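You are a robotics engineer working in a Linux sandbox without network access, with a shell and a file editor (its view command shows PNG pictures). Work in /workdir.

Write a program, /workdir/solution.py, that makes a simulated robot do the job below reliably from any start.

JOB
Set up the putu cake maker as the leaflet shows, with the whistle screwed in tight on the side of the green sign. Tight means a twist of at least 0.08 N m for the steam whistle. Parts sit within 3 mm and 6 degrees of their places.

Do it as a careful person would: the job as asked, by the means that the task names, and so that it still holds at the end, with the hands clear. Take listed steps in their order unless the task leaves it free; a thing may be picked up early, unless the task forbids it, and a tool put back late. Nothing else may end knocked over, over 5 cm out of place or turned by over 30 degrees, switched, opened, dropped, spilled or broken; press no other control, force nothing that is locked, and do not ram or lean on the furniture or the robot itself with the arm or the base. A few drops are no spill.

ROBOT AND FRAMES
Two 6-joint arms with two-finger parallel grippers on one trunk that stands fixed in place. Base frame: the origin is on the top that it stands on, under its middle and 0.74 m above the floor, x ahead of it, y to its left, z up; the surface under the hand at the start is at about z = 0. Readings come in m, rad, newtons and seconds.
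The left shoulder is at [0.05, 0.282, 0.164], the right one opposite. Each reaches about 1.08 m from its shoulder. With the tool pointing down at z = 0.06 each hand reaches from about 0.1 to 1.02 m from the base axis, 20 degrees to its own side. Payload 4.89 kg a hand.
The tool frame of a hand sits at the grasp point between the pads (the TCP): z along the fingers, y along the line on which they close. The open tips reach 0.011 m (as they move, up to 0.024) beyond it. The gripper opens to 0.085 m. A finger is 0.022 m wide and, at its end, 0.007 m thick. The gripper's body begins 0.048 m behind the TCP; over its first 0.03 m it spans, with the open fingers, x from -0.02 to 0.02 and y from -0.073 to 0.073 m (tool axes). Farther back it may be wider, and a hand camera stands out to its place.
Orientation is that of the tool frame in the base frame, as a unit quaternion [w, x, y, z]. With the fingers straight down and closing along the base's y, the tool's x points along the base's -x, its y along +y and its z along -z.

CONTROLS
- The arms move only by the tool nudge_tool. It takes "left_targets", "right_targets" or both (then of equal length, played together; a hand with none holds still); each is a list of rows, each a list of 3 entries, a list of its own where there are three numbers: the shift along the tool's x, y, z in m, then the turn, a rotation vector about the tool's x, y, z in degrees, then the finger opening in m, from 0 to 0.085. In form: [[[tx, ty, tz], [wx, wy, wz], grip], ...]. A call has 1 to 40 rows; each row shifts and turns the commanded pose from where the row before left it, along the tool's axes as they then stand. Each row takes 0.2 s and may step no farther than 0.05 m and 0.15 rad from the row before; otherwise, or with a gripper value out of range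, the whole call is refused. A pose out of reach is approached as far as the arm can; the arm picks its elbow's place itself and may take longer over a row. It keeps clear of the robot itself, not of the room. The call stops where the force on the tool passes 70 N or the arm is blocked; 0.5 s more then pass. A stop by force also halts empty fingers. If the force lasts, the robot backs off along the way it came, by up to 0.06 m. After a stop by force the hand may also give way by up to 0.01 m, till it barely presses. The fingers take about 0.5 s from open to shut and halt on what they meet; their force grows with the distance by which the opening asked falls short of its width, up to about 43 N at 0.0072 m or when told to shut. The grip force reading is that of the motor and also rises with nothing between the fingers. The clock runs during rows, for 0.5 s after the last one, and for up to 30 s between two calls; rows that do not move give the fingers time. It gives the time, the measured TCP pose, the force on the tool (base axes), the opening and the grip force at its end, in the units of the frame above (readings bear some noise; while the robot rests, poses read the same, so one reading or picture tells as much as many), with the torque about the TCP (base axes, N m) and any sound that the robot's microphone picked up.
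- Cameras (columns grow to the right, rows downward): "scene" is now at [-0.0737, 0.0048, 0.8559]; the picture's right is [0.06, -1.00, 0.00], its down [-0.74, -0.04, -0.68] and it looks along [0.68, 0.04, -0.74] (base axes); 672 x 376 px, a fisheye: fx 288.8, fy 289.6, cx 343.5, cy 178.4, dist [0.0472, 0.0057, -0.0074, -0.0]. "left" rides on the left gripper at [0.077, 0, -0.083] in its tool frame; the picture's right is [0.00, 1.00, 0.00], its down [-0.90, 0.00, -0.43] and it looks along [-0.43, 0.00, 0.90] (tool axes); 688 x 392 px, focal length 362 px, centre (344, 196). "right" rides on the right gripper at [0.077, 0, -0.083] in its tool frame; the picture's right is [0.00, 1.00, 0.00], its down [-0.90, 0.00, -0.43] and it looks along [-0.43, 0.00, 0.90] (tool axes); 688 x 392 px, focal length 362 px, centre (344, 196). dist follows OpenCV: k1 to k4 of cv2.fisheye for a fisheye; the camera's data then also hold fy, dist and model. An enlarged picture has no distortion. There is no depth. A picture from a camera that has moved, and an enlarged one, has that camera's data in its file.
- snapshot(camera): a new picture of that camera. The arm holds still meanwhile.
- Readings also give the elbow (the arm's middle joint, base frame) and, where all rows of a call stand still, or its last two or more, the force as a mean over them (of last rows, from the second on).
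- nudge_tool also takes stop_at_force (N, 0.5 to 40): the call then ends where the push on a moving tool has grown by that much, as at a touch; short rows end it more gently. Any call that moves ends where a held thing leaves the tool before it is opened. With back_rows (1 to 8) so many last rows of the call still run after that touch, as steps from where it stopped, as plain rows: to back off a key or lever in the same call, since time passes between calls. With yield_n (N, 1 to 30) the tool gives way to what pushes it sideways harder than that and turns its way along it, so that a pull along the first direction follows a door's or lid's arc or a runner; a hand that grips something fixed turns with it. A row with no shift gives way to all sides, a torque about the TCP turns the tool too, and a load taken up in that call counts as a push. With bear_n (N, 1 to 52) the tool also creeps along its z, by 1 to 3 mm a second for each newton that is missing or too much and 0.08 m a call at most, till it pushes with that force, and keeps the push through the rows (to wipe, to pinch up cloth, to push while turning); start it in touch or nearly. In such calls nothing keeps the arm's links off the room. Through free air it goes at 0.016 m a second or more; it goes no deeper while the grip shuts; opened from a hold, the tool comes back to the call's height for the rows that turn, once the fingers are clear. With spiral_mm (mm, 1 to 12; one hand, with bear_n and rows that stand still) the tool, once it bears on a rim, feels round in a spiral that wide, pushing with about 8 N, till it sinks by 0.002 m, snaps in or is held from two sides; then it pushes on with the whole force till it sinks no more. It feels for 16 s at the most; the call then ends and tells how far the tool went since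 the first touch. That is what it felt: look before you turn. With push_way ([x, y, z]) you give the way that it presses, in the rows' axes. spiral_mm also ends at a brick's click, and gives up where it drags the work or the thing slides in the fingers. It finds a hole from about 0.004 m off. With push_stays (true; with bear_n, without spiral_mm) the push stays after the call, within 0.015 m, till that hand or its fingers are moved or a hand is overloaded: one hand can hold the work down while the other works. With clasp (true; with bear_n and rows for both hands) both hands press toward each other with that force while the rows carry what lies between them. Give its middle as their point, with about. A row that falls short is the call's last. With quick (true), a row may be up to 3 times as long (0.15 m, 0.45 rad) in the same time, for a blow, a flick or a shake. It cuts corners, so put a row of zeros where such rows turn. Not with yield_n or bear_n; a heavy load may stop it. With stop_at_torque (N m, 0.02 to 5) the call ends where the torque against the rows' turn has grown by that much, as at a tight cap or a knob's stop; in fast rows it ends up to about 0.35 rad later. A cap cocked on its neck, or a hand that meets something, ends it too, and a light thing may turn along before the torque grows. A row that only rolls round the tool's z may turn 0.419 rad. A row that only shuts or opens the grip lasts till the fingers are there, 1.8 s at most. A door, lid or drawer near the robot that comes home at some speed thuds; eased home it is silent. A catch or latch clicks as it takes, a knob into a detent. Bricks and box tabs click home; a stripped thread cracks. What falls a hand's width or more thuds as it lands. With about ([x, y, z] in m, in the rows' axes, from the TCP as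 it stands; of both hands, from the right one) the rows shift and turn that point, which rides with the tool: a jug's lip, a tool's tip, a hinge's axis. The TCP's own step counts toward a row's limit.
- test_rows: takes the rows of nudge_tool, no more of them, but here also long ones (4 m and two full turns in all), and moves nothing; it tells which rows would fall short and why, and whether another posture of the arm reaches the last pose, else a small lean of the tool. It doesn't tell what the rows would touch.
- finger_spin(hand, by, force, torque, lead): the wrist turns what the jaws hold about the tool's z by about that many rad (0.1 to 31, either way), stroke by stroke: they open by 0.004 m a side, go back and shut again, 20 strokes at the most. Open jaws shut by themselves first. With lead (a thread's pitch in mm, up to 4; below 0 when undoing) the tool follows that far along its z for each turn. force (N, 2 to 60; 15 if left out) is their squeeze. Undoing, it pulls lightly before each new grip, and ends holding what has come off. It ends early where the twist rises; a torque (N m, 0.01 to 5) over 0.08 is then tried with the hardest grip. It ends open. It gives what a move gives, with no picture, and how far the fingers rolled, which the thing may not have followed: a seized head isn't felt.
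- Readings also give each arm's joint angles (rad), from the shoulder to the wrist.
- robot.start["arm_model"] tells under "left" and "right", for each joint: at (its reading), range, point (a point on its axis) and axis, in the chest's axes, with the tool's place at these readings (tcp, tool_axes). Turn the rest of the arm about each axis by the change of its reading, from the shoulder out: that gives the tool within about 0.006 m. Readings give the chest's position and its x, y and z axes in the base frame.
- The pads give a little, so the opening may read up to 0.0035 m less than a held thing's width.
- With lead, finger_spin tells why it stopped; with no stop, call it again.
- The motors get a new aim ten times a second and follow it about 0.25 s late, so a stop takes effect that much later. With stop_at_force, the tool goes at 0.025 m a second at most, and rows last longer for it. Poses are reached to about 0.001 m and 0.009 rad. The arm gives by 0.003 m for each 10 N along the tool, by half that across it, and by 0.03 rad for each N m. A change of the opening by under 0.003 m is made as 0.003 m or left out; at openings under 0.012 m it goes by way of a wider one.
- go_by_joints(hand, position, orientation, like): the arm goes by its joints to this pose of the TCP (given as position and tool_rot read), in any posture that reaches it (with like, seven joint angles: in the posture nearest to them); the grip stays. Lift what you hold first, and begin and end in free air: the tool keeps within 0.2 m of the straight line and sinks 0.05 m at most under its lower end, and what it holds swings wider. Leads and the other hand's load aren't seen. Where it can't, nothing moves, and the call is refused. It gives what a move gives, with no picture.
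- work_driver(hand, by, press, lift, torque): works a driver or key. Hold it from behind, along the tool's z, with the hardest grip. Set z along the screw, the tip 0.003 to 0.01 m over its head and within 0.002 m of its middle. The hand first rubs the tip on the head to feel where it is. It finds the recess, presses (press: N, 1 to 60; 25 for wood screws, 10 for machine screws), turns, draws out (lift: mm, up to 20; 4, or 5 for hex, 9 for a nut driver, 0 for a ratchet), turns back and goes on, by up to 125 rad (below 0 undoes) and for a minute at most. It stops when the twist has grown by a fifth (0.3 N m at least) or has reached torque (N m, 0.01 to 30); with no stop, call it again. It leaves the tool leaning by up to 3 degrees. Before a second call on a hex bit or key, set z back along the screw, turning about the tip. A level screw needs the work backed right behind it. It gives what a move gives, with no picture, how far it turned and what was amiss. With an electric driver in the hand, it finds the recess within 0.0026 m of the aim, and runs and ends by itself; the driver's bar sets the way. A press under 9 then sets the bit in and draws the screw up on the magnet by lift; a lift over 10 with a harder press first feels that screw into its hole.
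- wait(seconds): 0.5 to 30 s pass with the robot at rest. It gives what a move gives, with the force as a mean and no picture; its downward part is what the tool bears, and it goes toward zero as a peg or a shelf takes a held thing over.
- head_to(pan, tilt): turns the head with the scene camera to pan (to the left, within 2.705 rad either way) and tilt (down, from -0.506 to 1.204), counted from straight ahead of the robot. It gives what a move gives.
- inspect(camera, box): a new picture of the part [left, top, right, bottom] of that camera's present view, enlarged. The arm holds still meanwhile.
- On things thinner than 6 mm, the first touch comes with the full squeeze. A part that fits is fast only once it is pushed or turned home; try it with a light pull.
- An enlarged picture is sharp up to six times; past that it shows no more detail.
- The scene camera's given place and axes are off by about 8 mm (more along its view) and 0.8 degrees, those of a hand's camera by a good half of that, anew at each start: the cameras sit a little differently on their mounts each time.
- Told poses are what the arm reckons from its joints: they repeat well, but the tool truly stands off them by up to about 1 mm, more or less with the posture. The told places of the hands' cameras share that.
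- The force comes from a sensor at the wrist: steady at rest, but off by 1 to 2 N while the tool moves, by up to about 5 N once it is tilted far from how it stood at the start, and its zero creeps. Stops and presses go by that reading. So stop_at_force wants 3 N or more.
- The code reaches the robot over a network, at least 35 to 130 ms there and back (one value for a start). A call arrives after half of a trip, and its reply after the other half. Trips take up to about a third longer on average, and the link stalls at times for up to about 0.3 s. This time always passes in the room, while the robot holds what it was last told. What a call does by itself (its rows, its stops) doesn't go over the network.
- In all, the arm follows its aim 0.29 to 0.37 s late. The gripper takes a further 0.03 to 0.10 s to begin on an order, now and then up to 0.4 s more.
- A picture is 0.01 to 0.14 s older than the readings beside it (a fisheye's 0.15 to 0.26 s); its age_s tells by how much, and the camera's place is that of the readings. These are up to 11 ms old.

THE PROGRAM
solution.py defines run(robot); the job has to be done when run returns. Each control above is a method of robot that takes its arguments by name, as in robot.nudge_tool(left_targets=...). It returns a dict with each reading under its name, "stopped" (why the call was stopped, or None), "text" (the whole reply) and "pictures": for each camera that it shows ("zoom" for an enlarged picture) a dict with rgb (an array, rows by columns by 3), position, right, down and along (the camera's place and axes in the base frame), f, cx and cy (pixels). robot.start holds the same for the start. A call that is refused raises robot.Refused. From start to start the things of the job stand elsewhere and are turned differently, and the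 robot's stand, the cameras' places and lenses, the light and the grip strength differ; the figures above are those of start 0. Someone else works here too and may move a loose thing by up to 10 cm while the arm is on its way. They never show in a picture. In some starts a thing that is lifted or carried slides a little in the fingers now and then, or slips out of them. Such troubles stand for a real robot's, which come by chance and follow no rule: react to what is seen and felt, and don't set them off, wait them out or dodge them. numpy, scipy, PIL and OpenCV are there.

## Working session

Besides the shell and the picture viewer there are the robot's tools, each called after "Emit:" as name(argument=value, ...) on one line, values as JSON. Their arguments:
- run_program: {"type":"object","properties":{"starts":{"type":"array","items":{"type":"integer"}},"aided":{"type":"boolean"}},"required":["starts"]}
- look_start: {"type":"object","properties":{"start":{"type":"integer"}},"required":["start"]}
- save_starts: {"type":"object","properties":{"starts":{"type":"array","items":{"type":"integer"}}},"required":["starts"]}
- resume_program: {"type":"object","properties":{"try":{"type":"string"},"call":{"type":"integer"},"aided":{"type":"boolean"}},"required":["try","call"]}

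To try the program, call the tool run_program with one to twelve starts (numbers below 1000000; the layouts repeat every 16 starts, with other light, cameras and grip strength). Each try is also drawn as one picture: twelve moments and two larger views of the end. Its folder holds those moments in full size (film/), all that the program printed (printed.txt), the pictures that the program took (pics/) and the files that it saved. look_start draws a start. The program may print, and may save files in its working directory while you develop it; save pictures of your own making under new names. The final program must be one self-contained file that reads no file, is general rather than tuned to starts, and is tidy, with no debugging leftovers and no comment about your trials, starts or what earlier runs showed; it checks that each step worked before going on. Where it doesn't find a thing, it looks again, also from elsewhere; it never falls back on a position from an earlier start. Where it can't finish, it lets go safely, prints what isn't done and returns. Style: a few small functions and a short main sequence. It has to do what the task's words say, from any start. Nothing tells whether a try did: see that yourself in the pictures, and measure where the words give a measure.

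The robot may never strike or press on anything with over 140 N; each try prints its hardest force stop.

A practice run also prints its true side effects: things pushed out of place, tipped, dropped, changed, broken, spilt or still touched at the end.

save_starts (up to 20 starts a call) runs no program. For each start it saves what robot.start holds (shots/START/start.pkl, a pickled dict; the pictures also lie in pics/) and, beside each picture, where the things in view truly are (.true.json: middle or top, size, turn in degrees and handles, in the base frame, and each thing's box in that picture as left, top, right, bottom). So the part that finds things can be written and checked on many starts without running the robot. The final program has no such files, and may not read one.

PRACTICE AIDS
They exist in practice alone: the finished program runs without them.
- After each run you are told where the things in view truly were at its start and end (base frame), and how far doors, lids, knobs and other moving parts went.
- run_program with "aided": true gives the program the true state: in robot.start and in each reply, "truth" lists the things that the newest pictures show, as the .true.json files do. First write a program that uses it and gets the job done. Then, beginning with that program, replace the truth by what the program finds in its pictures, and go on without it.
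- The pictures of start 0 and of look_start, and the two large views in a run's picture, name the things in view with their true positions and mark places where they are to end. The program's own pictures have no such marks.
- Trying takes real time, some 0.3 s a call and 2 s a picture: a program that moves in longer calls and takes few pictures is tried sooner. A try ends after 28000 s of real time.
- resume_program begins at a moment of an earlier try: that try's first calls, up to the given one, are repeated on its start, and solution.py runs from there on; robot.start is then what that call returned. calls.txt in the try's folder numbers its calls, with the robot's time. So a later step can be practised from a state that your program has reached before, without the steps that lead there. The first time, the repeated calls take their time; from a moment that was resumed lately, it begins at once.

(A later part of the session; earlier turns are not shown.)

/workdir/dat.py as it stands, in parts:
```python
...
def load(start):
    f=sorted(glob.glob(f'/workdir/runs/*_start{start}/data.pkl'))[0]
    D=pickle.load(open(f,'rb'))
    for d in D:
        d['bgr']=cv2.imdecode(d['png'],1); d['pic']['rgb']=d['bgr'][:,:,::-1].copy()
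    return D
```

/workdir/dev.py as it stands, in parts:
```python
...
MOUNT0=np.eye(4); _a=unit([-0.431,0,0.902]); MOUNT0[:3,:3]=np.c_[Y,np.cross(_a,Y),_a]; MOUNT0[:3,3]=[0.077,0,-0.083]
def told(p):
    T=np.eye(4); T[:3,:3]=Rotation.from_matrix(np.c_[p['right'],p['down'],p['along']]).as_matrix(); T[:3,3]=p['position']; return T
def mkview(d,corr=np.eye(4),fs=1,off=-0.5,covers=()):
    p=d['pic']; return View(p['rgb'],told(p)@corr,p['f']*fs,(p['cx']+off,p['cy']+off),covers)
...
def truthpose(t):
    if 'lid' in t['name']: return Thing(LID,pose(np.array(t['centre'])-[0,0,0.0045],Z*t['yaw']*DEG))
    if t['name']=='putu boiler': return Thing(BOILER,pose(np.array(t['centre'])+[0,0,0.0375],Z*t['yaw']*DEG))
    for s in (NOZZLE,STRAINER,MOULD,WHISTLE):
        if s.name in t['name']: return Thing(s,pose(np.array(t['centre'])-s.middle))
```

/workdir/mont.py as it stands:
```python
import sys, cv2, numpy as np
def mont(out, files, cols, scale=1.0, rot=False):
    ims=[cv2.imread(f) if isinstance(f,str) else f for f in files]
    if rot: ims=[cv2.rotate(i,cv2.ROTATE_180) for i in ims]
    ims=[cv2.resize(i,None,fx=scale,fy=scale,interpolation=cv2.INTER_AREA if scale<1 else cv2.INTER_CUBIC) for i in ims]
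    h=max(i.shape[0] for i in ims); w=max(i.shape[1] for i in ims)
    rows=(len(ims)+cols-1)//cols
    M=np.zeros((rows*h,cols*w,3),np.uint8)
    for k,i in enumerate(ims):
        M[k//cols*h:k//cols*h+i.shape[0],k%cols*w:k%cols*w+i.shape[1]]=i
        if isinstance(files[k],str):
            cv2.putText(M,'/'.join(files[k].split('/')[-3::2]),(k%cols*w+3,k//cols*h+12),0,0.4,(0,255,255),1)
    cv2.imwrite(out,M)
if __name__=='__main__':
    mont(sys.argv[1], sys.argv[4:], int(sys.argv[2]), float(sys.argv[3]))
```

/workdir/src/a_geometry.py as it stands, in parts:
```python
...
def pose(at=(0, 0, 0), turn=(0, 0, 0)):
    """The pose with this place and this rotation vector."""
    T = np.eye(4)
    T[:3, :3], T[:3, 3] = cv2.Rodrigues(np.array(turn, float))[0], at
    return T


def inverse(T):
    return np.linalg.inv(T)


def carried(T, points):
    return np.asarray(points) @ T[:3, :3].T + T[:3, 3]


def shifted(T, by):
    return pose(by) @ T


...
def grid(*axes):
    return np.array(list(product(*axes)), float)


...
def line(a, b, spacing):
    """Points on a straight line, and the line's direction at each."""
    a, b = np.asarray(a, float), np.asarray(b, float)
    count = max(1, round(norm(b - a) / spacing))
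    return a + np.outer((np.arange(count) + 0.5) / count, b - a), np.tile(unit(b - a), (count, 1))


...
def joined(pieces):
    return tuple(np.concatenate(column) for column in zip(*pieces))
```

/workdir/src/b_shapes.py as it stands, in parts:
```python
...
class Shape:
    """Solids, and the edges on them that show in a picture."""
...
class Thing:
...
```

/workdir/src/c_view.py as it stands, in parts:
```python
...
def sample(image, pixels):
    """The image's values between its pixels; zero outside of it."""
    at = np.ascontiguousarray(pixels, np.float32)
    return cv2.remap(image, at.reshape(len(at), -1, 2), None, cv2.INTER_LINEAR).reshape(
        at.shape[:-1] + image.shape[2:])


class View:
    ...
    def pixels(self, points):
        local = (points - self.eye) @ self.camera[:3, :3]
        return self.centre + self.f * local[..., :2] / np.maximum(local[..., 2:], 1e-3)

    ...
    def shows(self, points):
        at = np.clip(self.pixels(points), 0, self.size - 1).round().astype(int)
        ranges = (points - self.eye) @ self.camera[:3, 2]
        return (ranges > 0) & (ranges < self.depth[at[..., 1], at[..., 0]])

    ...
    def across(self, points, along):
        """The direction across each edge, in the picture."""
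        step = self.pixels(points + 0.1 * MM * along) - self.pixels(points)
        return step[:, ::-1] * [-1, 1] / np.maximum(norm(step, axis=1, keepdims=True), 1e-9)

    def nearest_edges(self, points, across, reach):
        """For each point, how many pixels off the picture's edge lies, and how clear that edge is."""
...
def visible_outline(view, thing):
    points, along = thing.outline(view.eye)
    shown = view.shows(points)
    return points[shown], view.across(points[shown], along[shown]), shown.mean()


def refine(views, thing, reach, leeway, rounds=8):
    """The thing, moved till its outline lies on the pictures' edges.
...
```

```bash
cd /workdir; cat src/c_view.py dev.py dat.py; cat explib.py
```

```text
# ---------------------------------------------------------------- pictures

def sample(image, pixels):
    """The image's values between its pixels; zero outside of it."""
    at = np.ascontiguousarray(pixels, np.float32)
    return cv2.remap(image, at.reshape(len(at), -1, 2), None, cv2.INTER_LINEAR).reshape(
        at.shape[:-1] + image.shape[2:])


class View:
    """A picture, the pose of the camera that took it, and the outlines of what hides things in it."""
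    FAINT = 3.0    # a change of colour per pixel that counts as half an edge

    def __init__(self, rgb, camera, f, centre, covers=()):
        self.rgb, self.camera, self.f, self.centre, self.covers = rgb, camera, f, np.array(centre), covers
        self.eye, self.size = camera[:3, 3], np.array(rgb.shape[1::-1])

    def pixels(self, points):
        local = (points - self.eye) @ self.camera[:3, :3]
        return self.centre + self.f * local[..., :2] / np.maximum(local[..., 2:], 1e-3)

    def on_level(self, pixels, height):
        """The points at this height that these pixels show."""
        flat = (np.atleast_2d(pixels) - self.centre) / self.f
        rays = np.c_[flat, np.ones(len(flat))] @ self.camera[:3, :3].T
        return self.eye + rays * (height - self.eye[2]) / np.minimum(rays[:, 2:], -1e-3)

    def scale(self, point):
        """Pixels per m at this point."""
        return self.f / max((point - self.eye) @ self.camera[:3, 2], 1e-3)

    def reduced(self, factor):
        if factor > 0.9:
            return self
        rgb = cv2.resize(self.rgb, None, fx=factor, fy=factor, interpolation=cv2.INTER_AREA)
        return View(rgb, self.camera, self.f * factor, (self.centre + 0.5) * factor - 0.5, self.covers)

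    def mask(self, points):
        """The pixels within the outline of these points."""
        hull = cv2.convexHull(np.clip(self.pixels(points), -3e4, 3e4).round().astype(np.int32))
        return cv2.fillConvexPoly(np.zeros(self.rgb.shape[:2], np.uint8), hull, 1)

    @cached_property
    def depth(self):
        """For each pixel, how far the camera sees before a cover gets in the way."""
        depth = np.full(self.rgb.shape[:2], 9, np.float32)
        for points in self.covers:
            ranges = (points - self.eye) @ self.camera[:3, 2]
            if ranges.max() > 0.02:
                covered = self.mask(points[ranges > 0.01]) > 0
                depth[covered] = np.minimum(depth[covered], ranges.mean())
        depth[[0, -1]] = depth[:, [0, -1]] = 0
        return cv2.erode(depth, np.ones((3, 3), np.uint8))

    def shows(self, points):
        at = np.clip(self.pixels(points), 0, self.size - 1).round().astype(int)
        ranges = (points - self.eye) @ self.camera[:3, 2]
        return (ranges > 0) & (ranges < self.depth[at[..., 1], at[..., 0]])

    @cached_property
    def slopes(self):
        """The products xx, xy and yy of the colours' gradients."""
        smooth = cv2.GaussianBlur(self.rgb.astype(np.float32), (0, 0), 0.7)
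        dx, dy = (cv2.Sobel(smooth, -1, *order, scale=1 / 8) for order in ((1, 0), (0, 1)))
        return np.dstack([(dx * dx).mean(2), (dx * dy).mean(2), (dy * dy).mean(2)])

    def edginess(self, slopes, across):
        """How steep the colours change in this direction, and how much that is like an edge (0 to 1)."""
        xx, xy, yy = np.moveaxis(slopes, -1, 0)
        nx, ny = np.moveaxis(across, -1, 0)
        steep = np.maximum(xx * nx * nx + 2 * xy * nx * ny + yy * ny * ny, 0)
        return np.sqrt(steep), np.maximum(4 * steep - 3 * (xx + yy), 0) / (xx + yy + self.FAINT ** 2)

    @cached_property
    def edge_maps(self):
        return np.array([self.edginess(self.slopes, level(k * np.pi / 12)[:2])[1] for k in range(12)])

    def across(self, points, along):
        """The direction across each edge, in the picture."""
        step = self.pixels(points + 0.1 * MM * along) - self.pixels(points)
        return step[:, ::-1] * [-1, 1] / np.maximum(norm(step, axis=1, keepdims=True), 1e-9)

    def nearest_edges(self, points, across, reach):
        """For each point, how many pixels off the picture's edge lies, and how clear that edge is."""
        steps = np.linspace(-1, 1, 2 * int(min(1.5 * reach + 2, 24)) + 1) * (1.5 * reach + 2)
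        at = self.pixels(points)[:, None] + steps[:, None] * across[:, None]
        steep, clear = self.edginess(sample(self.slopes, at), across[:, None])
        before, here, after = steep[:, :-2], steep[:, 1:-1], steep[:, 2:]
        clear = clear[:, 1:-1] * ((here > before) & (here >= after))
        off = steps[1:-1] + (steps[1] - steps[0]) * np.clip(
            (after - before) / np.maximum(4 * here - 2 * before - 2 * after, 1e-9), -0.5, 0.5)
        best = np.arange(len(points)), (clear * np.sqrt(here) * np.exp(-(off / reach) ** 2)).argmax(1)
        return off[best], clear[best]


def visible_outline(view, thing):
    points, along = thing.outline(view.eye)
    shown = view.shows(points)
    return points[shown], view.across(points[shown], along[shown]), shown.mean()


def refine(views, thing, reach, leeway, rounds=8):
    """The thing, moved till its outline lies on the pictures' edges.

    reach: how far off (m) edges are taken at first. leeway: how far the pose is expected to be off,
    along and about the base's axes. The score is the share of the outline that lies on edges."""
    T, moved = thing.pose, np.zeros(6)
    for k in range(rounds):
        now = Thing(thing.shape, T)
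        A, b = np.diag(1 / np.square(leeway)), -moved / np.square(leeway)
        for view in views:
            points, across, _ = visible_outline(view, now)
            if len(points) < 8:
                continue
            first = max(reach * view.scale(now.middle), 1.2)
            width = first * (1.2 / first) ** min(1, k / max(rounds - 3, 1))
            off, clear = view.nearest_edges(points, across, width)
            slope = np.stack([((view.pixels(points + 1e-5 * e) - view.pixels(points)) * across).sum(1) / 1e-5
                              for e in np.eye(3)], 1)
            J = np.c_[slope, np.cross(points - now.middle, slope)]
            weight = clear / (1 + (1.5 * off / width) ** 2) ** 2 / width ** 2
            A, b = A + J.T * weight @ J, b + J.T @ (weight * off)
        step = np.linalg.solve(A, b)
        T, moved = shifted(turned(T, step[3:], now.middle), step[:3]), moved + step
    fitted = Thing(thing.shape, T)
    fitted.score = np.mean([agreement(view, fitted) for view in views])
    return fitted


def agreement(view, thing):
    points, across, share = visible_outline(view, thing)
    if len(points) < 8:
        return 0.0
    width = max(1.0, 0.3 * MM * view.scale(thing.middle))
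    off, clear = view.nearest_edges(points, across, width)
    return float(np.mean(clear * np.exp(-(off / width) ** 2 / 2)) * min(1, share / 0.6))
import glob
for _f in sorted(glob.glob('/workdir/src/*.py')): exec(compile(open(_f).read(),_f,'exec'))
from dat import load
from mont import mont
MOUNT0=np.eye(4); _a=unit([-0.431,0,0.902]); MOUNT0[:3,:3]=np.c_[Y,np.cross(_a,Y),_a]; MOUNT0[:3,3]=[0.077,0,-0.083]
def told(p):
    T=np.eye(4); T[:3,:3]=Rotation.from_matrix(np.c_[p['right'],p['down'],p['along']]).as_matrix(); T[:3,3]=p['position']; return T
def mkview(d,corr=np.eye(4),fs=1,off=-0.5,covers=()):
    p=d['pic']; return View(p['rgb'],told(p)@corr,p['f']*fs,(p['cx']+off,p['cy']+off),covers)
def draw(view,things,s=1,crop=None,im=None):
    im=cv2.resize(view.rgb[:,:,::-1],None,fx=s,fy=s,interpolation=cv2.INTER_CUBIC) if im is None else im
    for t in things:
        if t.shape.edges:
            pts,_,_=visible_outline(view,t)
            for u in (view.pixels(pts)+0.5)*s-0.5: cv2.circle(im,tuple(np.round(u*16).astype(int)),16 if s>1.5 else 8,(0,0,255),-1,cv2.LINE_AA,4)
        else:
            for u in (view.pixels(t.skin)+0.5)*s-0.5: cv2.circle(im,tuple(np.round(np.clip(u,-1e4,1e4)).astype(int)),0,(0,255,0),-1)
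        u=np.clip(view.pixels(t.middle)*s,-1e4,1e4); cv2.putText(im,'%s%.2f/%d'%(t.shape.name[0],t.score,angle(t.axis,Z)/DEG),(int(u[0])-20,int(u[1])-18),0,0.4,(255,255,255),1)
    if crop is not None:
        u=(view.pixels(crop[0])*s).astype(int); h=int(crop[1]*view.scale(crop[0])*s); im=cv2.resize(cv2.getRectSubPix(im,(2*h,2*h),(float(u[0]),float(u[1]))),(crop[2],)*2,interpolation=cv2.INTER_AREA)
    return im
def truthpose(t):
    if 'lid' in t['name']: return Thing(LID,pose(np.array(t['centre'])-[0,0,0.0045],Z*t['yaw']*DEG))
    if t['name']=='putu boiler': return Thing(BOILER,pose(np.array(t['centre'])+[0,0,0.0375],Z*t['yaw']*DEG))
    for s in (NOZZLE,STRAINER,MOULD,WHISTLE):
        if s.name in t['name']: return Thing(s,pose(np.array(t['centre'])-s.middle))
import pickle,glob,cv2,numpy as np
def load(start):
    f=sorted(glob.glob(f'/workdir/runs/*_start{start}/data.pkl'))[0]
    D=pickle.load(open(f,'rb'))
    for d in D:
        d['bgr']=cv2.imdecode(d['png'],1); d['pic']['rgb']=d['bgr'][:,:,::-1].copy()
    return D
import numpy as np, cv2, pickle
from scipy.spatial.transform import Rotation as Rot
Z=np.array([0,0,1.])
def unit(v): v=np.asarray(v,float); return v/np.linalg.norm(v)
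def rotv(v): return Rot.from_rotvec(v).as_matrix()
def down(yaw=0.):
    return rotv(Z*np.radians(yaw))@np.diag([-1.,1,-1])
CAM=np.array([0.077,0,-0.083])
class Arm:
    def __init__(s,robot,side):
        s.robot=robot; s.side=side; s.grip=0.085; s.take(robot.start); s.cp,s.cR=s.p,s.R
    def take(s,r):
        s.r=r; s.p=np.array(r[s.side+'_position']); q=r[s.side+'_tool_rot']
        s.R=Rot.from_quat([q[1],q[2],q[3],q[0]]).as_matrix(); s.q=np.array(r[s.side+'_joint angles']); return r
    def rows(s,p,R,step=0.045,turn=0.14,p0=None,R0=None):
        p0=s.cp if p0 is None else p0; R0=s.cR if R0 is None else R0
        w=Rot.from_matrix(R0.T@R).as_rotvec(); d=np.asarray(p)-p0
        n=max(1,int(np.ceil(max(np.linalg.norm(d)/step,np.linalg.norm(w)/turn))))
        return [[list(map(float,(R0@rotv(w*k/n)).T@d/n)),list(map(float,np.degrees(w/n))),s.grip] for k in range(n)]
    def go(s,p,R=None,step=0.045,**kw):
        R=s.cR if R is None else R
        rows=s.rows(p,R,step)
        for i in range(0,len(rows),40):
            r=s.take(s.robot.nudge_tool(**{s.side+'_targets':rows[i:i+40]},**kw))
        s.cp,s.cR=(np.array(p,float),R) if not r['stopped'] else (s.p,s.R)
        if r['stopped']: print(s.side,'go',np.round(p,4),'err mm',np.round((s.p-p)*1e3,1),'deg',np.round(np.degrees(Rot.from_matrix(s.R@R.T).as_rotvec()),2),r['stopped'],'F',r[s.side+'_ft_force'],'w',r[s.side+'_grip_width'],'t',r['t'])
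        return r
    def setgrip(s,w):
        s.grip=w
        r=s.take(s.robot.nudge_tool(**{s.side+'_targets':[[[0,0,0],[0,0,0],w]]}))

        return r
    def look(s,target,R,dist):
        along=R@unit([-0.43,0,0.9])
        return s.go(np.asarray(target)-along*dist-R@CAM,R)
    def zoom(s,target,size,cam=None):
        Rc=s.R@np.array([[0,1,0],[-.902,0,-.431],[-.431,0,.902]]).T
        c=Rc.T@(np.asarray(target)-s.p-s.R@CAM)
        u=344+362*c[0]/c[2]; v=196+362*c[1]/c[2]; h=362*size/c[2]/2
        box=[int(max(0,u-h*1.5)),int(max(0,v-h)),int(min(688,u+h*1.5)),int(min(392,v+h))]
        return s.robot.inspect(camera=s.side,box=box)
def things(r,name): return [t for t in r['truth'] if name in t['name']]
```

```bash
cd /workdir; cat t_ba.py; cat body.py; ls runs; python3 -c "
import pickle
s=pickle.load(open('shots/0/start.pkl','rb'))
print(s.keys()); print(s['arm_model']); print(s['text'][:3000])
"
```

```text
from dev import *
from scipy.optimize import least_squares
import pickle
out={}; ms=[]
for s in (0,1,2,3,4,5,6,13,14,15):
    D=load(s)
    for d in D:
        T=np.eye(4); T[:3,:3]=d['R']; T[:3,3]=d['p']; M=inverse(T)@told(d['pic']); ms.append(np.r_[M[:3,3]*1e3,turn_between(MOUNT0,M)/DEG])
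    for side in ('left','right'):
        ds=[d for d in D if d['side']==side and d['tag']=='lid']
        tr=[t for d in ds for t in d['truth'] if 'lid' in t['name']][0]
        lid0=truthpose(tr)
        fits=[]
        for d in ds:
            v=mkview(d); f=max((refine([v],Thing(LID,shifted(lid0.pose,o)),0.008,[.02]*3+[.1]*3,14) for o in grid([-.006,0,.006],[-.006,0,.006],[0])),key=lambda t:t.score); fits.append(f)
        obs=[]
        for d,f in zip(ds,fits):
            v=mkview(d); pts,ac,_=visible_outline(v,f); off,cl=v.nearest_edges(pts,ac,1.2)
            k=(cl>0.4)&(abs(off)<1.5)
            obs.append((d,carried(inverse(f.pose),pts[k]),ac[k],((v.pixels(pts)*ac).sum(1)+off)[k]))
        def res(x,usef):
            C=pose(x[:3],x[3:6]); T=fits[0].pose@pose(x[6:9],x[9:12]); r=[]
            for d,P,ac,m in obs:
                v=mkview(d,C); k=d['pic']['f']/362
                v.f*=1+x[12]*usef
                r.append((v.pixels(carried(T,P))*ac).sum(1)-m)
            return np.r_[np.concatenate(r),x[12]*0.1]
        for usef in (1,0):
            r=least_squares(res,np.zeros(13),args=(usef,),loss='soft_l1',f_scale=0.5,x_scale=0.01); x=r.x
            T=Thing(LID,fits[0].pose@pose(x[6:9],x[9:12]))
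            print(s,side[0],'mm',np.round(x[:3]*1e3,1),'deg',np.round(x[3:6]/DEG,2),'f',round(x[12],4),'rms',round(r.fun.std(),2),'lid err',np.round((T.middle-tr['centre'])*1e3,1),'sc',np.round(min(f.score for f in fits),2))
        out[s,side]=pose(x[:3],x[3:6])
print(np.mean(ms,0),np.std(ms,0))
pickle.dump(out,open('ba.pkl','wb'))
def run(robot):
    L=Arm(robot,'left'); R=Arm(robot,'right'); data=[]; truth={}
    def keep(tag,A,r):
        pic=list(r['pictures'].values())[0]
        ok,png=cv2.imencode('.png',pic['rgb'][:,:,::-1])
        data.append(dict(tag=tag,side=A.side,pic={k:v for k,v in pic.items() if k!='rgb'},png=png,truth=r.get('truth'),p=A.p,R=A.R,q=A.q,w=A.r[A.side+'_grip_width']))
        for t in r.get('truth') or []: truth[t['name'],round(t['centre'][0],2),round(t['centre'][1],2)]=t
    def snap(tag,A): keep(tag,A,robot.snapshot(camera=A.side))
    def can(A,p,Rr): return 'every row' in robot.test_rows(**{A.side+'_targets':A.rows(p,Rr,0.3,0.8)})['text']
    def view(A,target,Rr,d):
        p=np.asarray(target)-Rr@unit([-0.43,0,0.9])*d-Rr@CAM
        if not can(A,p,Rr): return False
        A.go(p,Rr); return True
    flat=rotv([0,np.radians(25.5),0])@down(0)
    for A in (L,R): A.go([*A.p[:2],0.4],down(0))
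    L.go([0.35,0.6,0.4])
    for A,y in ((R,-0.12),(R,-0.42),(L,0.2)):
        if A is L: R.go([0.4,-0.6,0.4],down(0))
        view(A,[0.35,y,0],flat,0.48); snap('survey',A)
        keep('tile',A,robot.inspect(camera=A.side,box=[150,0,538,221])); keep('tile',A,robot.inspect(camera=A.side,box=[150,171,538,392]))
        if y!=-0.12:
            for w in (0.045,0.012): A.setgrip(w); snap('fingers',A)
            A.setgrip(0.085)
    T=list(truth.values())
    lid=[t for t in T if 'lid' in t['name']][0]['centre']; boiler=[t for t in T if t['name']=='putu boiler'][0]['centre']
    for A in (L,R):
        for yaw,tx,ty,d in ((0,0,0,0.42),(60,0,0,0.42),(-60,0,0,0.42),(0,20,20,0.42),(0,-20,20,0.42),(90,0,20,0.42)):
            if view(A,lid,rotv(np.radians([tx,ty,0]))@down(yaw),d): keep('lid',A,A.zoom(lid,0.22))
        A.go([*A.p[:2],0.38],down(0))
        view(A,boiler,flat,0.42); snap('boiler',A)
        for t in T:
            c=t['centre']
            if not any(k in t['name'] for k in (('nozzle','strainer') if A is L else ('mould','whistle'))): continue
            for Rr in (down(0),flat,rotv([0,np.radians(45),0])@down(0)):
                if view(A,c,Rr,0.28):
                    snap('near',A)
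                    if t['tilt'] or np.random.rand()<0.3: keep('close',A,A.zoom(c,0.09))
                    break
        A.go([*A.p[:2],0.38],down(0)); A.go([0.35,0.6 if A is L else -0.6,0.4])
    pickle.dump(data,open('data.pkl','wb'))
002_start0
003_start0
004_start0
005_start0
006_start11
007_start11
008_start11
009_start11
010_start11
011_start0
011_start14
012_start1
012_start13
012_start15
012_start2
012_start3
012_start4
012_start5
012_start6
dict_keys(['stopped', 'text', 't', 'left_position', 'left_tool_rot', 'left_ft_force', 'left_ft_torque', 'left_grip_width', 'left_grip_force', 'left_joint angles', 'left_elbow', 'right_position', 'right_tool_rot', 'right_ft_force', 'right_ft_torque', 'right_grip_width', 'right_grip_force', 'right_joint angles', 'right_elbow', 'chest position', 'chest axes', 'head pan, tilt', 'pictures', 'arm_model'])
{'left': {'at': [0.0733, -0.09495, 0.0, 1.67168, 1.57708, 1.57149, 0.0754], 'range': [[-2.96706, 2.96706], [-1.65806, 1.95477], [0.0, 0.0], [0.03491, 2.86234], [-1.15192, 4.76475], [-2.96706, 2.96706], [-3.05433, 3.05433]], 'point': [[0.06, 0.42, 0.0], [0.0499, 0.2824, 0.0], [0.0499, 0.2824, 0.0], [0.0193, 0.416, 0.4231], [0.4102, 0.3873, 0.4208], [0.4009, 0.2606, 0.4208], [0.5007, 0.2533, 0.3209]], 'axis': [[0.0, 0.0, -1.0], [0.0732, 0.9973, 0.0], [0.0, 0.0, 0.0], [0.0732, 0.9973, 0.0], [-0.0732, -0.9973, 0.0], [0.9973, -0.0732, 0.0005], [-0.0006, -0.0006, 1.0]], 'slides': [False, False, False, False, False, False, False], 'tcp': [0.5008, 0.2534, 0.1788], 'tool_axes': [[-1.0, -0.0022, -0.0006], [-0.0022, 1.0, 0.0006], [0.0006, 0.0006, -1.0]]}, 'right': {'at': [0.21223, 0.05829, 0.0, 1.67866, 1.73695, 1.5701, 0.21066], 'range': [[-2.96706, 2.96706], [-1.65806, 1.95477], [0.0, 0.0], [0.03491, 2.86234], [-1.15192, 4.76475], [-2.96706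, 2.96706], [-3.05433, 3.05433]], 'point': [[0.06, -0.42, 0.0], [0.0309, -0.2851, 0.0], [0.0309, -0.2851, 0.0], [0.0827, -0.4079, 0.4243], [0.4606, -0.3265, 0.3595], [0.4339, -0.2024, 0.3595], [0.5317, -0.1812, 0.2595]], 'axis': [[0.0, 0.0, 1.0], [-0.2106, 0.9776, 0.0], [0.0, 0.0, 0.0], [-0.2106, 0.9776, 0.0], [0.2106, -0.9776, 0.0], [-0.9776, -0.2106, -0.0001], [0.0, 0.0007, -1.0]], 'slides': [False, False, False, False, False, False, False], 'tcp': [0.5316, -0.1811, 0.1175], 'tool_axes': [[-1.0, -0.0016, 0.0], [-0.0016, 1.0, 0.0007], [0.0, 0.0007, -1.0]]}}
t: 0.0
left_position: [0.5008, 0.2535, 0.3429]
left_tool_rot: [0.0, -0.001, 1.0, 0.0]
left_ft_force: [0.0, 0.0, 0.0]
left_ft_torque: [0.0, 0.0, 0.0]
left_grip_width: 0.0851
left_grip_force: 0.1
left_joint angles: [0.073, -0.094, 0.0, 1.672, 1.578, 1.571, 0.075]
left_elbow: [0.019, 0.4158, 0.5869]
right_position: [0.5315, -0.1811, 0.2814]
right_tool_rot: [0.0, -0.001, 1.0, 0.0]
right_ft_force: [0.0, 0.0, 0.0]
right_ft_torque: [0.0, 0.0, 0.0]
right_grip_width: 0.0851
right_grip_force: 0.1
right_joint angles: [0.213, 0.058, 0.0, 1.679, 1.737, 1.571, 0.211]
right_elbow: [0.083, -0.408, 0.5879]
chest position: [-0.0, 0.0001, 0.1637]
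chest axes: [[1.0, 0.0, 0.0], [0.0, 1.0, 0.0], [0.0, 0.0, 1.0]]
head pan, tilt: [0.056, 0.827]
```

View /workdir/start0/pics/000_scene.png

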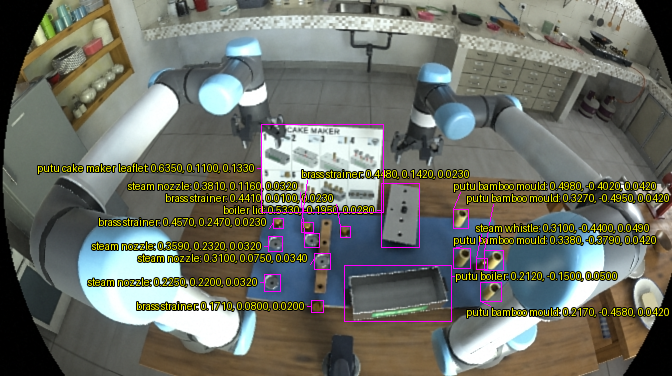

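```bash
cd /workdir; cat > t1.py <<'E'
from dev import *
ims=[]
for s in (0,14):
    D=load(s)
    ims+=[d['bgr'] for d in D if d['tag']=='survey']
    print([(d['tag'],d['side'][0]) for d in D])
cv2.imwrite('v/a.png',np.vstack([np.hstack([ims[i],ims[i+3]]) for i in range(3)]))
E
python3 t1.py; cat mont.py
```

```text
[('survey', 'r'), ('tile', 'r'), ('tile', 'r'), ('survey', 'r'), ('tile', 'r'), ('tile', 'r'), ('fingers', 'r'), ('fingers', 'r'), ('survey', 'l'), ('tile', 'l'), ('tile', 'l'), ('fingers', 'l'), ('fingers', 'l'), ('lid', 'l'), ('lid', 'l'), ('lid', 'l'), ('lid', 'l'), ('boiler', 'l'), ('near', 'l'), ('close', 'l'), ('near', 'l'), ('close', 'l'), ('near', 'l'), ('near', 'l'), ('close', 'l'), ('near', 'l'), ('near', 'l'), ('close', 'l'), ('near', 'l'), ('near', 'l'), ('lid', 'r'), ('lid', 'r'), ('lid', 'r'), ('lid', 'r'), ('lid', 'r'), ('lid', 'r'), ('boiler', 'r'), ('near', 'r'), ('near', 'r'), ('near', 'r'), ('near', 'r'), ('near', 'r')]
[('survey', 'r'), ('tile', 'r'), ('tile', 'r'), ('survey', 'r'), ('tile', 'r'), ('tile', 'r'), ('fingers', 'r'), ('fingers', 'r'), ('survey', 'l'), ('tile', 'l'), ('tile', 'l'), ('fingers', 'l'), ('fingers', 'l'), ('lid', 'l'), ('lid', 'l'), ('lid', 'l'), ('lid', 'l'), ('lid', 'l'), ('lid', 'l'), ('boiler', 'l'), ('near', 'l'), ('close', 'l'), ('near', 'l'), ('close', 'l'), ('near', 'l'), ('near', 'l'), ('near', 'l'), ('close', 'l'), ('near', 'l'), ('near', 'l'), ('close', 'l'), ('near', 'l'), ('lid', 'r'), ('lid', 'r'), ('lid', 'r'), ('lid', 'r'), ('lid', 'r'), ('lid', 'r'), ('boiler', 'r'), ('near', 'r'), ('near', 'r'), ('near', 'r'), ('near', 'r'), ('near', 'r')]
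import sys, cv2, numpy as np
def mont(out, files, cols, scale=1.0, rot=False):
    ims=[cv2.imread(f) if isinstance(f,str) else f for f in files]
    if rot: ims=[cv2.rotate(i,cv2.ROTATE_180) for i in ims]
    ims=[cv2.resize(i,None,fx=scale,fy=scale,interpolation=cv2.INTER_AREA if scale<1 else cv2.INTER_CUBIC) for i in ims]
    h=max(i.shape[0] for i in ims); w=max(i.shape[1] for i in ims)
    rows=(len(ims)+cols-1)//cols
    M=np.zeros((rows*h,cols*w,3),np.uint8)
    for k,i in enumerate(ims):
        M[k//cols*h:k//cols*h+i.shape[0],k%cols*w:k%cols*w+i.shape[1]]=i
        if isinstance(files[k],str):
            cv2.putText(M,'/'.join(files[k].split('/')[-3::2]),(k%cols*w+3,k//cols*h+12),0,0.4,(0,255,255),1)
    cv2.imwrite(out,M)
if __name__=='__main__':
    mont(sys.argv[1], sys.argv[4:], int(sys.argv[2]), float(sys.argv[3]))
```

View /workdir/v/a.png

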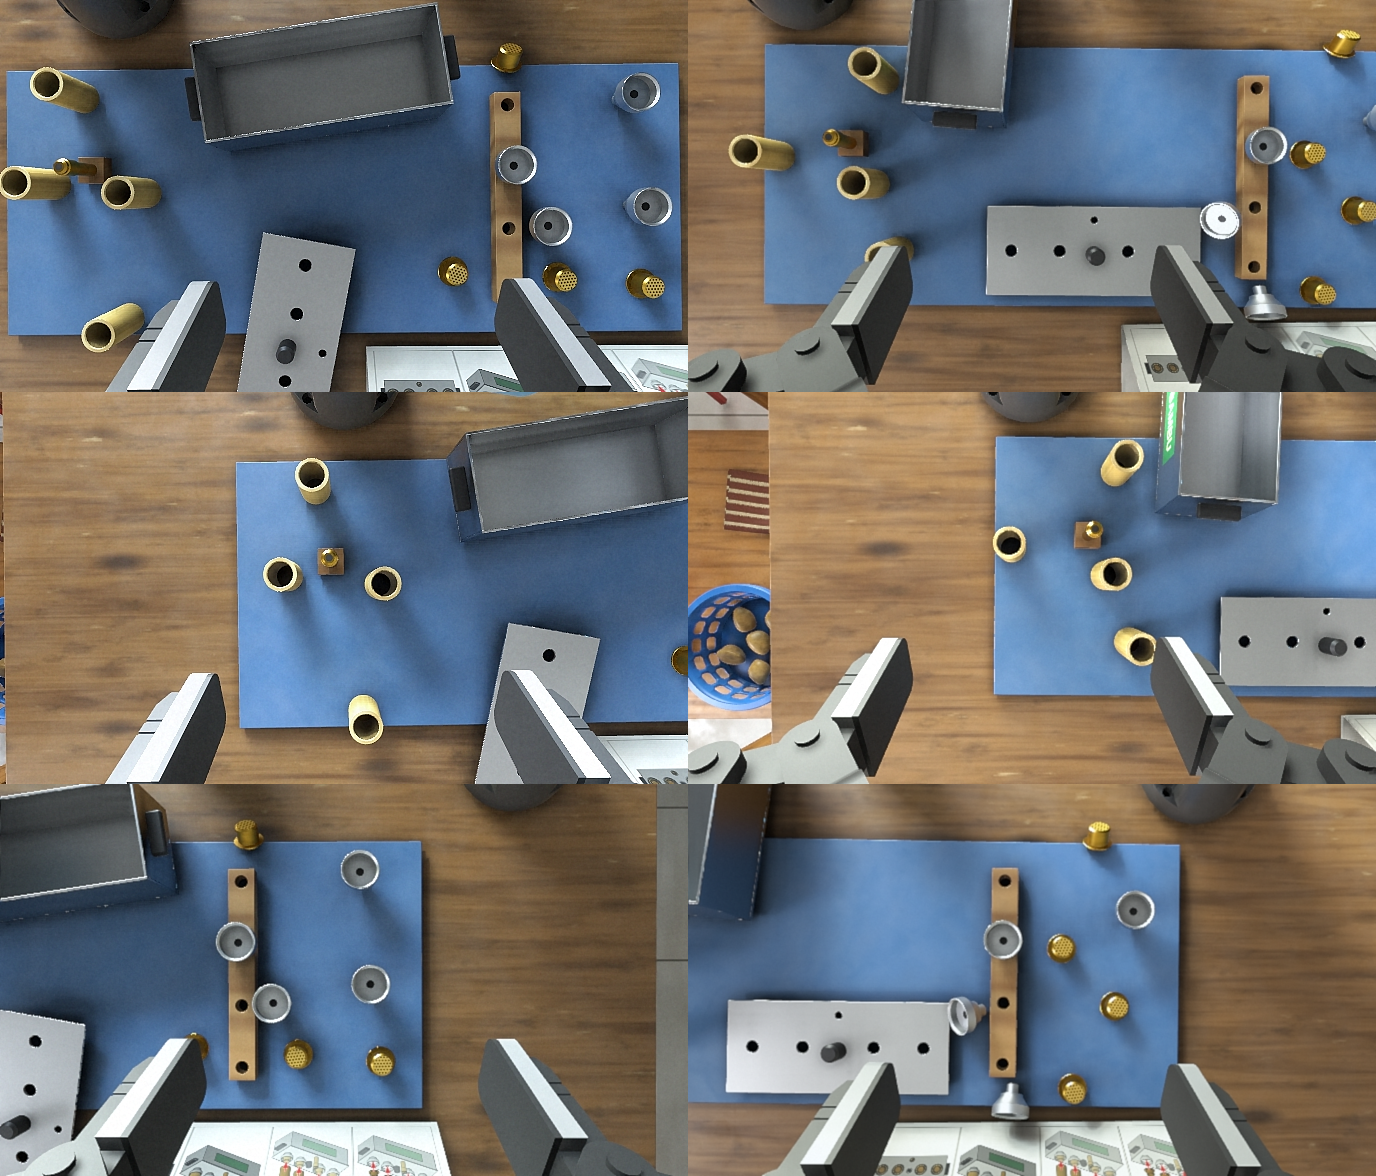

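```bash
cd /workdir; cat > t1.py <<'E'
from dev import *
ims=[]
for s in (0,14,3):
    D=load(s)
    for d in [d for d in D if d['tag']=='fingers'][:2]:
        print(d['w'])
        ims.append(cv2.resize(d['bgr'][220:,170:520],None,fx=2,fy=2,interpolation=cv2.INTER_CUBIC))
mont('v/a.png',ims,2)
E
python3 t1.py
```

```text
0.0451
0.012
0.0451
0.0122
0.0452
0.012
```

View /workdir/v/a.png

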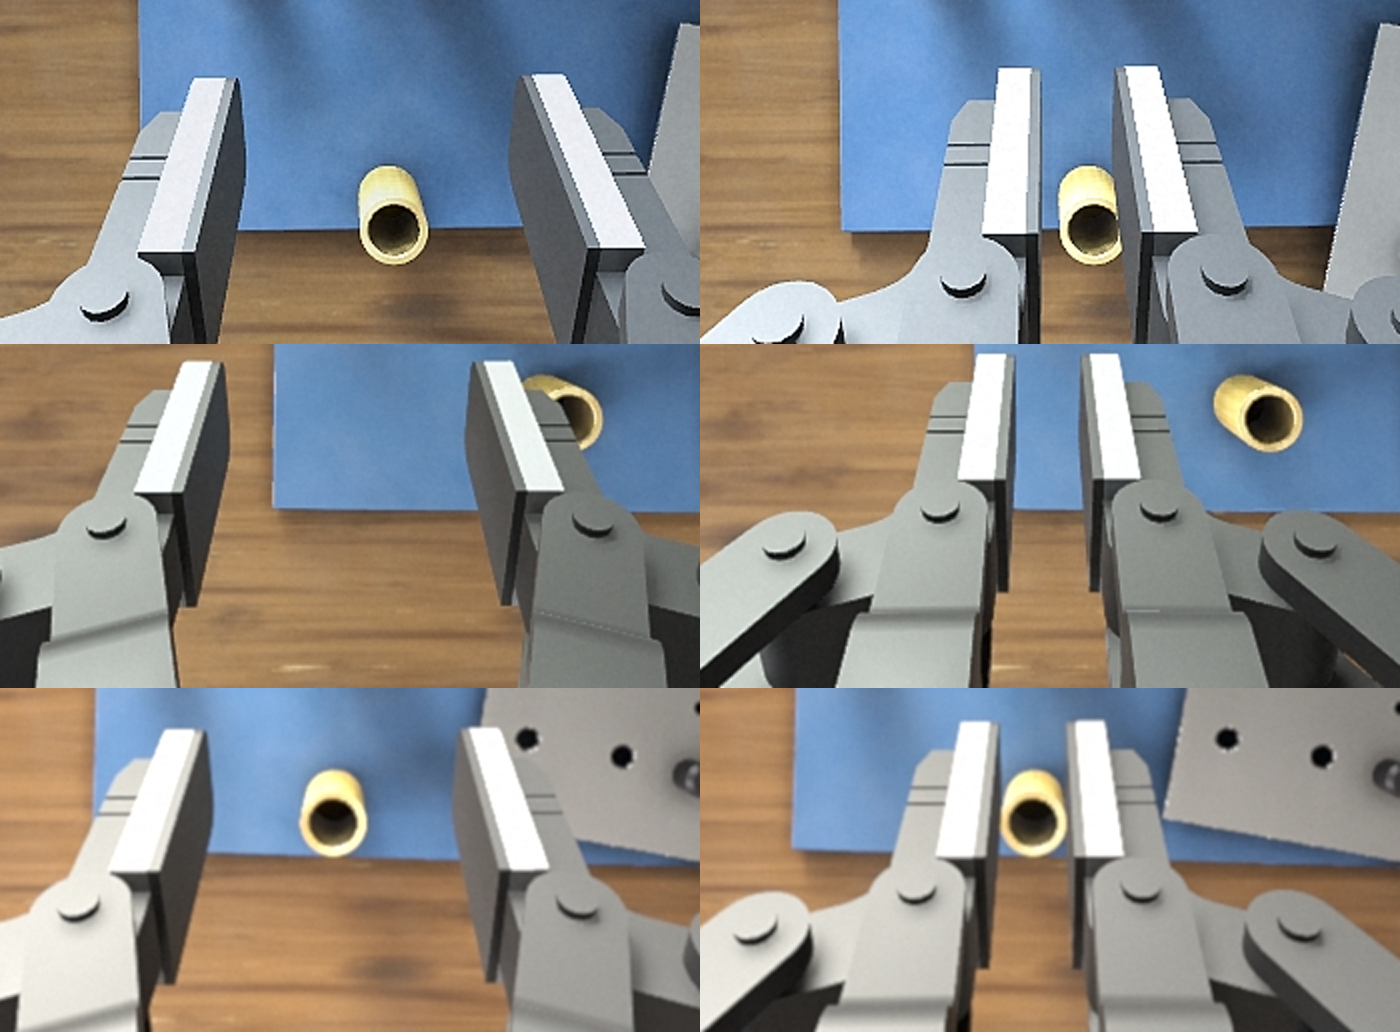

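```bash
cd /workdir; cat > t_fing.py <<'E'
from dev import *
import pickle
ba=pickle.load(open('ba.pkl','rb'))
def tip(w): return (np.sqrt(57.5**2-(w/MM/2-5.5)**2)-33)*MM
def padlines(w,a=1.9,b=7.5,L=37.5,dz=0,x=11):
    out=[]
    for s in (-1,1):
        c=[np.array([x*MM,s*(w/2+y*MM),tip(w)+dz*MM-z*MM]) for y,z in ((a,0),(b,0),(b,L),(a,L))]
        out+=[line(p,q,1*MM) for p,q in zip(c,c[1:]+c[:1])]
    return out
if __name__=='__main__':
    ims=[]
    for s in (0,14,3):
        D=load(s)
        for d in [d for d in D if d['tag']=='fingers'][:2]:
            v=mkview(d,ba[s,d['side']]); T=np.eye(4); T[:3,:3]=d['R']; T[:3,3]=d['p']
            v.camera=MOUNT0@ba[s,d['side']]; v.eye=v.camera[:3,3]
            im=cv2.resize(d['bgr'],None,fx=2,fy=2,interpolation=cv2.INTER_CUBIC)
            for u in (v.pixels(joined(padlines(d['w']))[0])+0.5)*2-0.5: cv2.circle(im,tuple(np.round(u*16).astype(int)),16,(0,0,255),-1,cv2.LINE_AA,4)
            ims.append(im[440:,340:1040])
    mont('v/a.png',ims,2)
E
python3 t_fing.py
```

```text
(no output)
```

View /workdir/v/a.png

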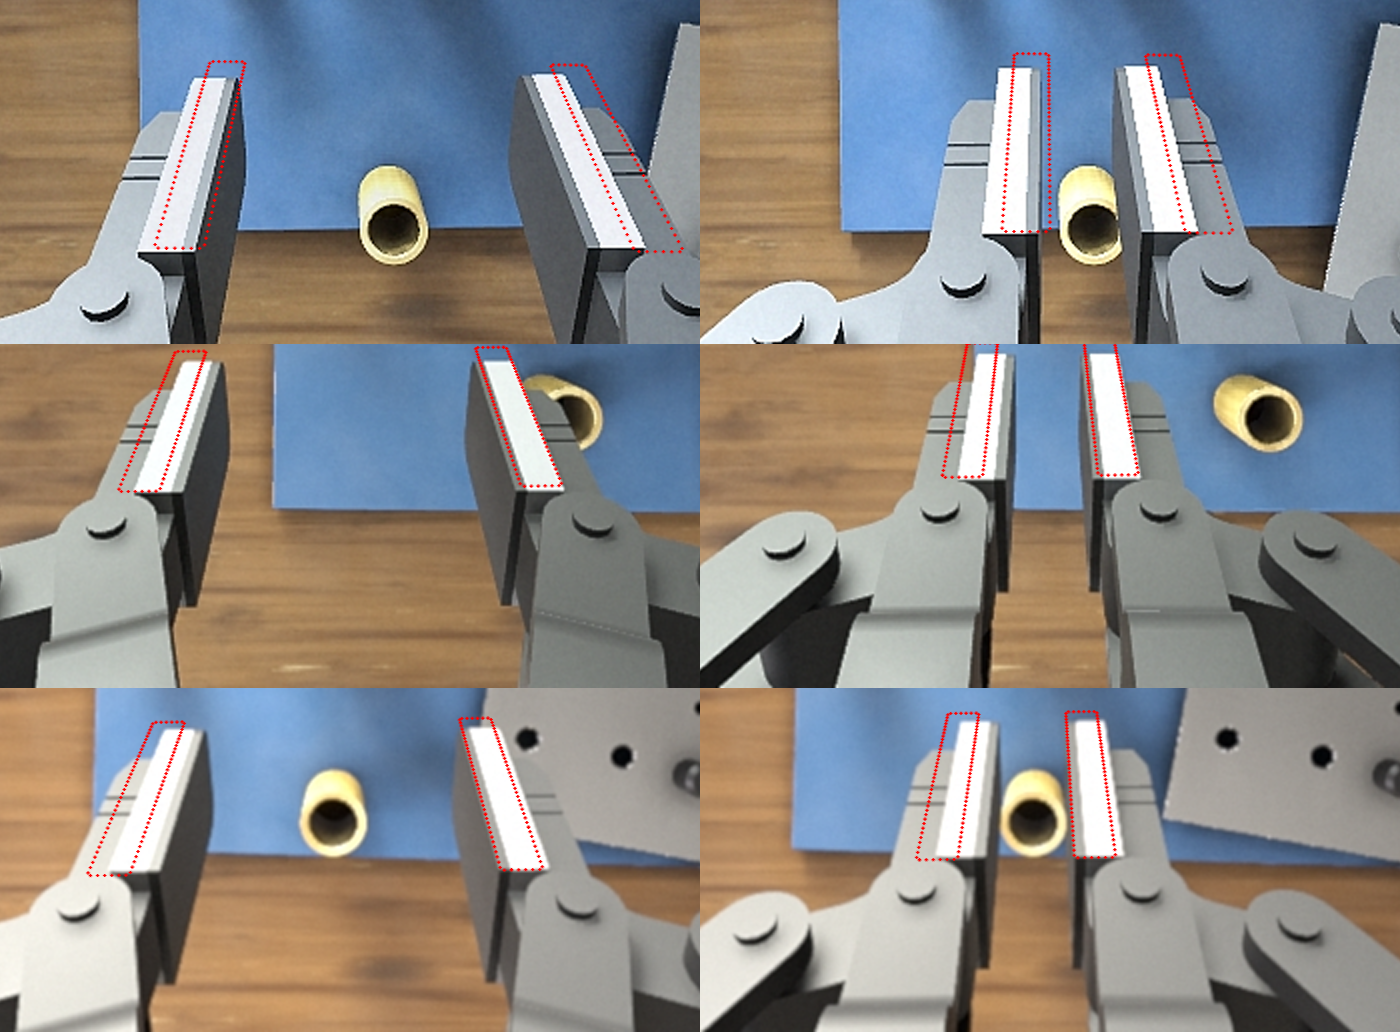

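```bash
cd /workdir; cat > t_fing2.py <<'E'
from t_fing import *
from scipy.optimize import least_squares
from scipy.sparse import lil_matrix
cams=[]
for s in (0,1,2,3,4,5,6,13,14,15):
    D=load(s)
    for side in ('left','right'):
        ds=[d for d in D if d['side']==side and d['tag']=='lid']
        tr=[t for d in ds for t in d['truth'] if 'lid' in t['name']][0]
        lid0=truthpose(tr); fits=[]
        for d in ds:
            v=mkview(d,ba[s,side]); fits.append(max((refine([v],Thing(LID,shifted(lid0.pose,o)),0.008,[.02]*3+[.1]*3,14) for o in grid([-.003,.003],[-.003,.003],[0])),key=lambda t:t.score))
        obs=[]
        for d,f in zip(ds,fits):
            v=mkview(d,ba[s,side]); pts,ac,_=visible_outline(v,f); off,cl=v.nearest_edges(pts,ac,1.2)
            k=(cl>0.4)&(abs(off)<1.5)
            obs.append((told(d['pic']),d['pic']['f'],v.centre,carried(inverse(f.pose),pts[k]),ac[k],((v.pixels(pts)*ac).sum(1)+off)[k]))
        fo=[]
        for d in [d for d in D if d['side']==side and d['tag']=='fingers']+[[d for d in D if d['side']==side and d['tag']=='survey'][-1]]:
            v=mkview(d); v.camera=MOUNT0@ba[s,side]; v.eye=v.camera[:3,3]
            sh=Shape('pads',[Box((0,-40,-10),(1,40,20))],padlines(d['w'],dz=-1,L=36))
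            sh.outline=lambda eye,sh=sh: joined(sh.edges)
            g=v.rgb.min(2).astype(np.float32); inner=joined(padlines(d['w'],a=2.6,b=6.8,dz=-2,L=34))[0]
            outer=joined(padlines(d['w'],a=1.2,b=8.2,dz=0,L=38))[0]
            O=grid(np.arange(-5,5.1,0.5),np.arange(-5,5.1,.5),np.arange(-5,5.1,.5))*MM
            sc=sample(g,v.pixels(inner[None,::3]+O[:,None])).mean(1)-sample(g,v.pixels(outer[None,::3]+O[:,None])).mean(1)
            f=refine([v],Thing(sh,pose(O[sc.argmax()])),0.0005,[.005]*3+[.02]*3,8)
            P,al=joined(sh.edges); pts=carried(f.pose,P); ac=v.across(pts,al@f.pose[:3,:3].T); off,cl=v.nearest_edges(pts,ac,1.2)
            k=(cl>0.4)&(abs(off)<2)&v.shows(pts)
            eid=np.concatenate([np.full(len(e[0]),i) for i,e in enumerate(sh.edges)])
            fo.append((d['w'],v.centre,P[k],eid[k],ac[k],((v.pixels(pts)*ac).sum(1)+off)[k]))
            print(s,side,d['w'],round(f.score,2),k.mean().round(2),np.round(f.pose[:3,3]*1e3,1))
        cams.append(dict(s=s,side=side,lid=fits[0].pose,tr=np.array(tr['centre']),obs=obs,fo=fo))
pickle.dump(cams,open('cams.pkl','wb'))
E
python3 t_fing2.py | awk 'NR%3==1'
```

```text
0 left 0.0451 0.78 0.93 [-2.6  1.3  0.9]
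0 right 0.0451 0.65 0.69 [-3.8 -1.9  4. ]
1 left 0.0452 0.69 0.95 [-1.4  0.   0.8]
1 right 0.0452 0.84 0.96 [-2.3  1.   1.2]
2 left 0.0452 0.63 0.8 [-1.5  0.   0.8]
2 right 0.0452 0.75 0.93 [-1.3 -0.1  1.5]
3 left 0.0452 0.76 0.95 [-1.5  0.4  0.1]
3 right 0.0452 0.71 0.74 [-3.9  2.4  4. ]
4 left 0.0452 0.69 0.88 [-1.  -0.4  1. ]
4 right 0.0452 0.7 0.94 [-2.2 -0.9  1.4]
5 left 0.0452 0.8 0.93 [-1.5  0.9  1.6]
5 right 0.0452 0.71 0.74 [-3.8  0.7  3.5]
6 left 0.0451 0.76 0.93 [-0.2 -0.6 -3.8]
6 right 0.0451 0.71 0.76 [-4.7 -2.1  3. ]
13 left 0.0451 0.81 0.93 [-1.7  0.4  0.6]
13 right 0.0451 0.69 0.74 [-4.4  0.5  4. ]
14 left 0.0451 0.74 0.93 [-1.9  0.9  1.1]
14 right 0.0451 0.74 0.92 [-2.   1.   0.7]
15 left 0.0452 0.78 0.94 [-2.7 -0.5  1.6]
15 right 0.0452 0.66 0.71 [-4.9  0.1  4.6]
```

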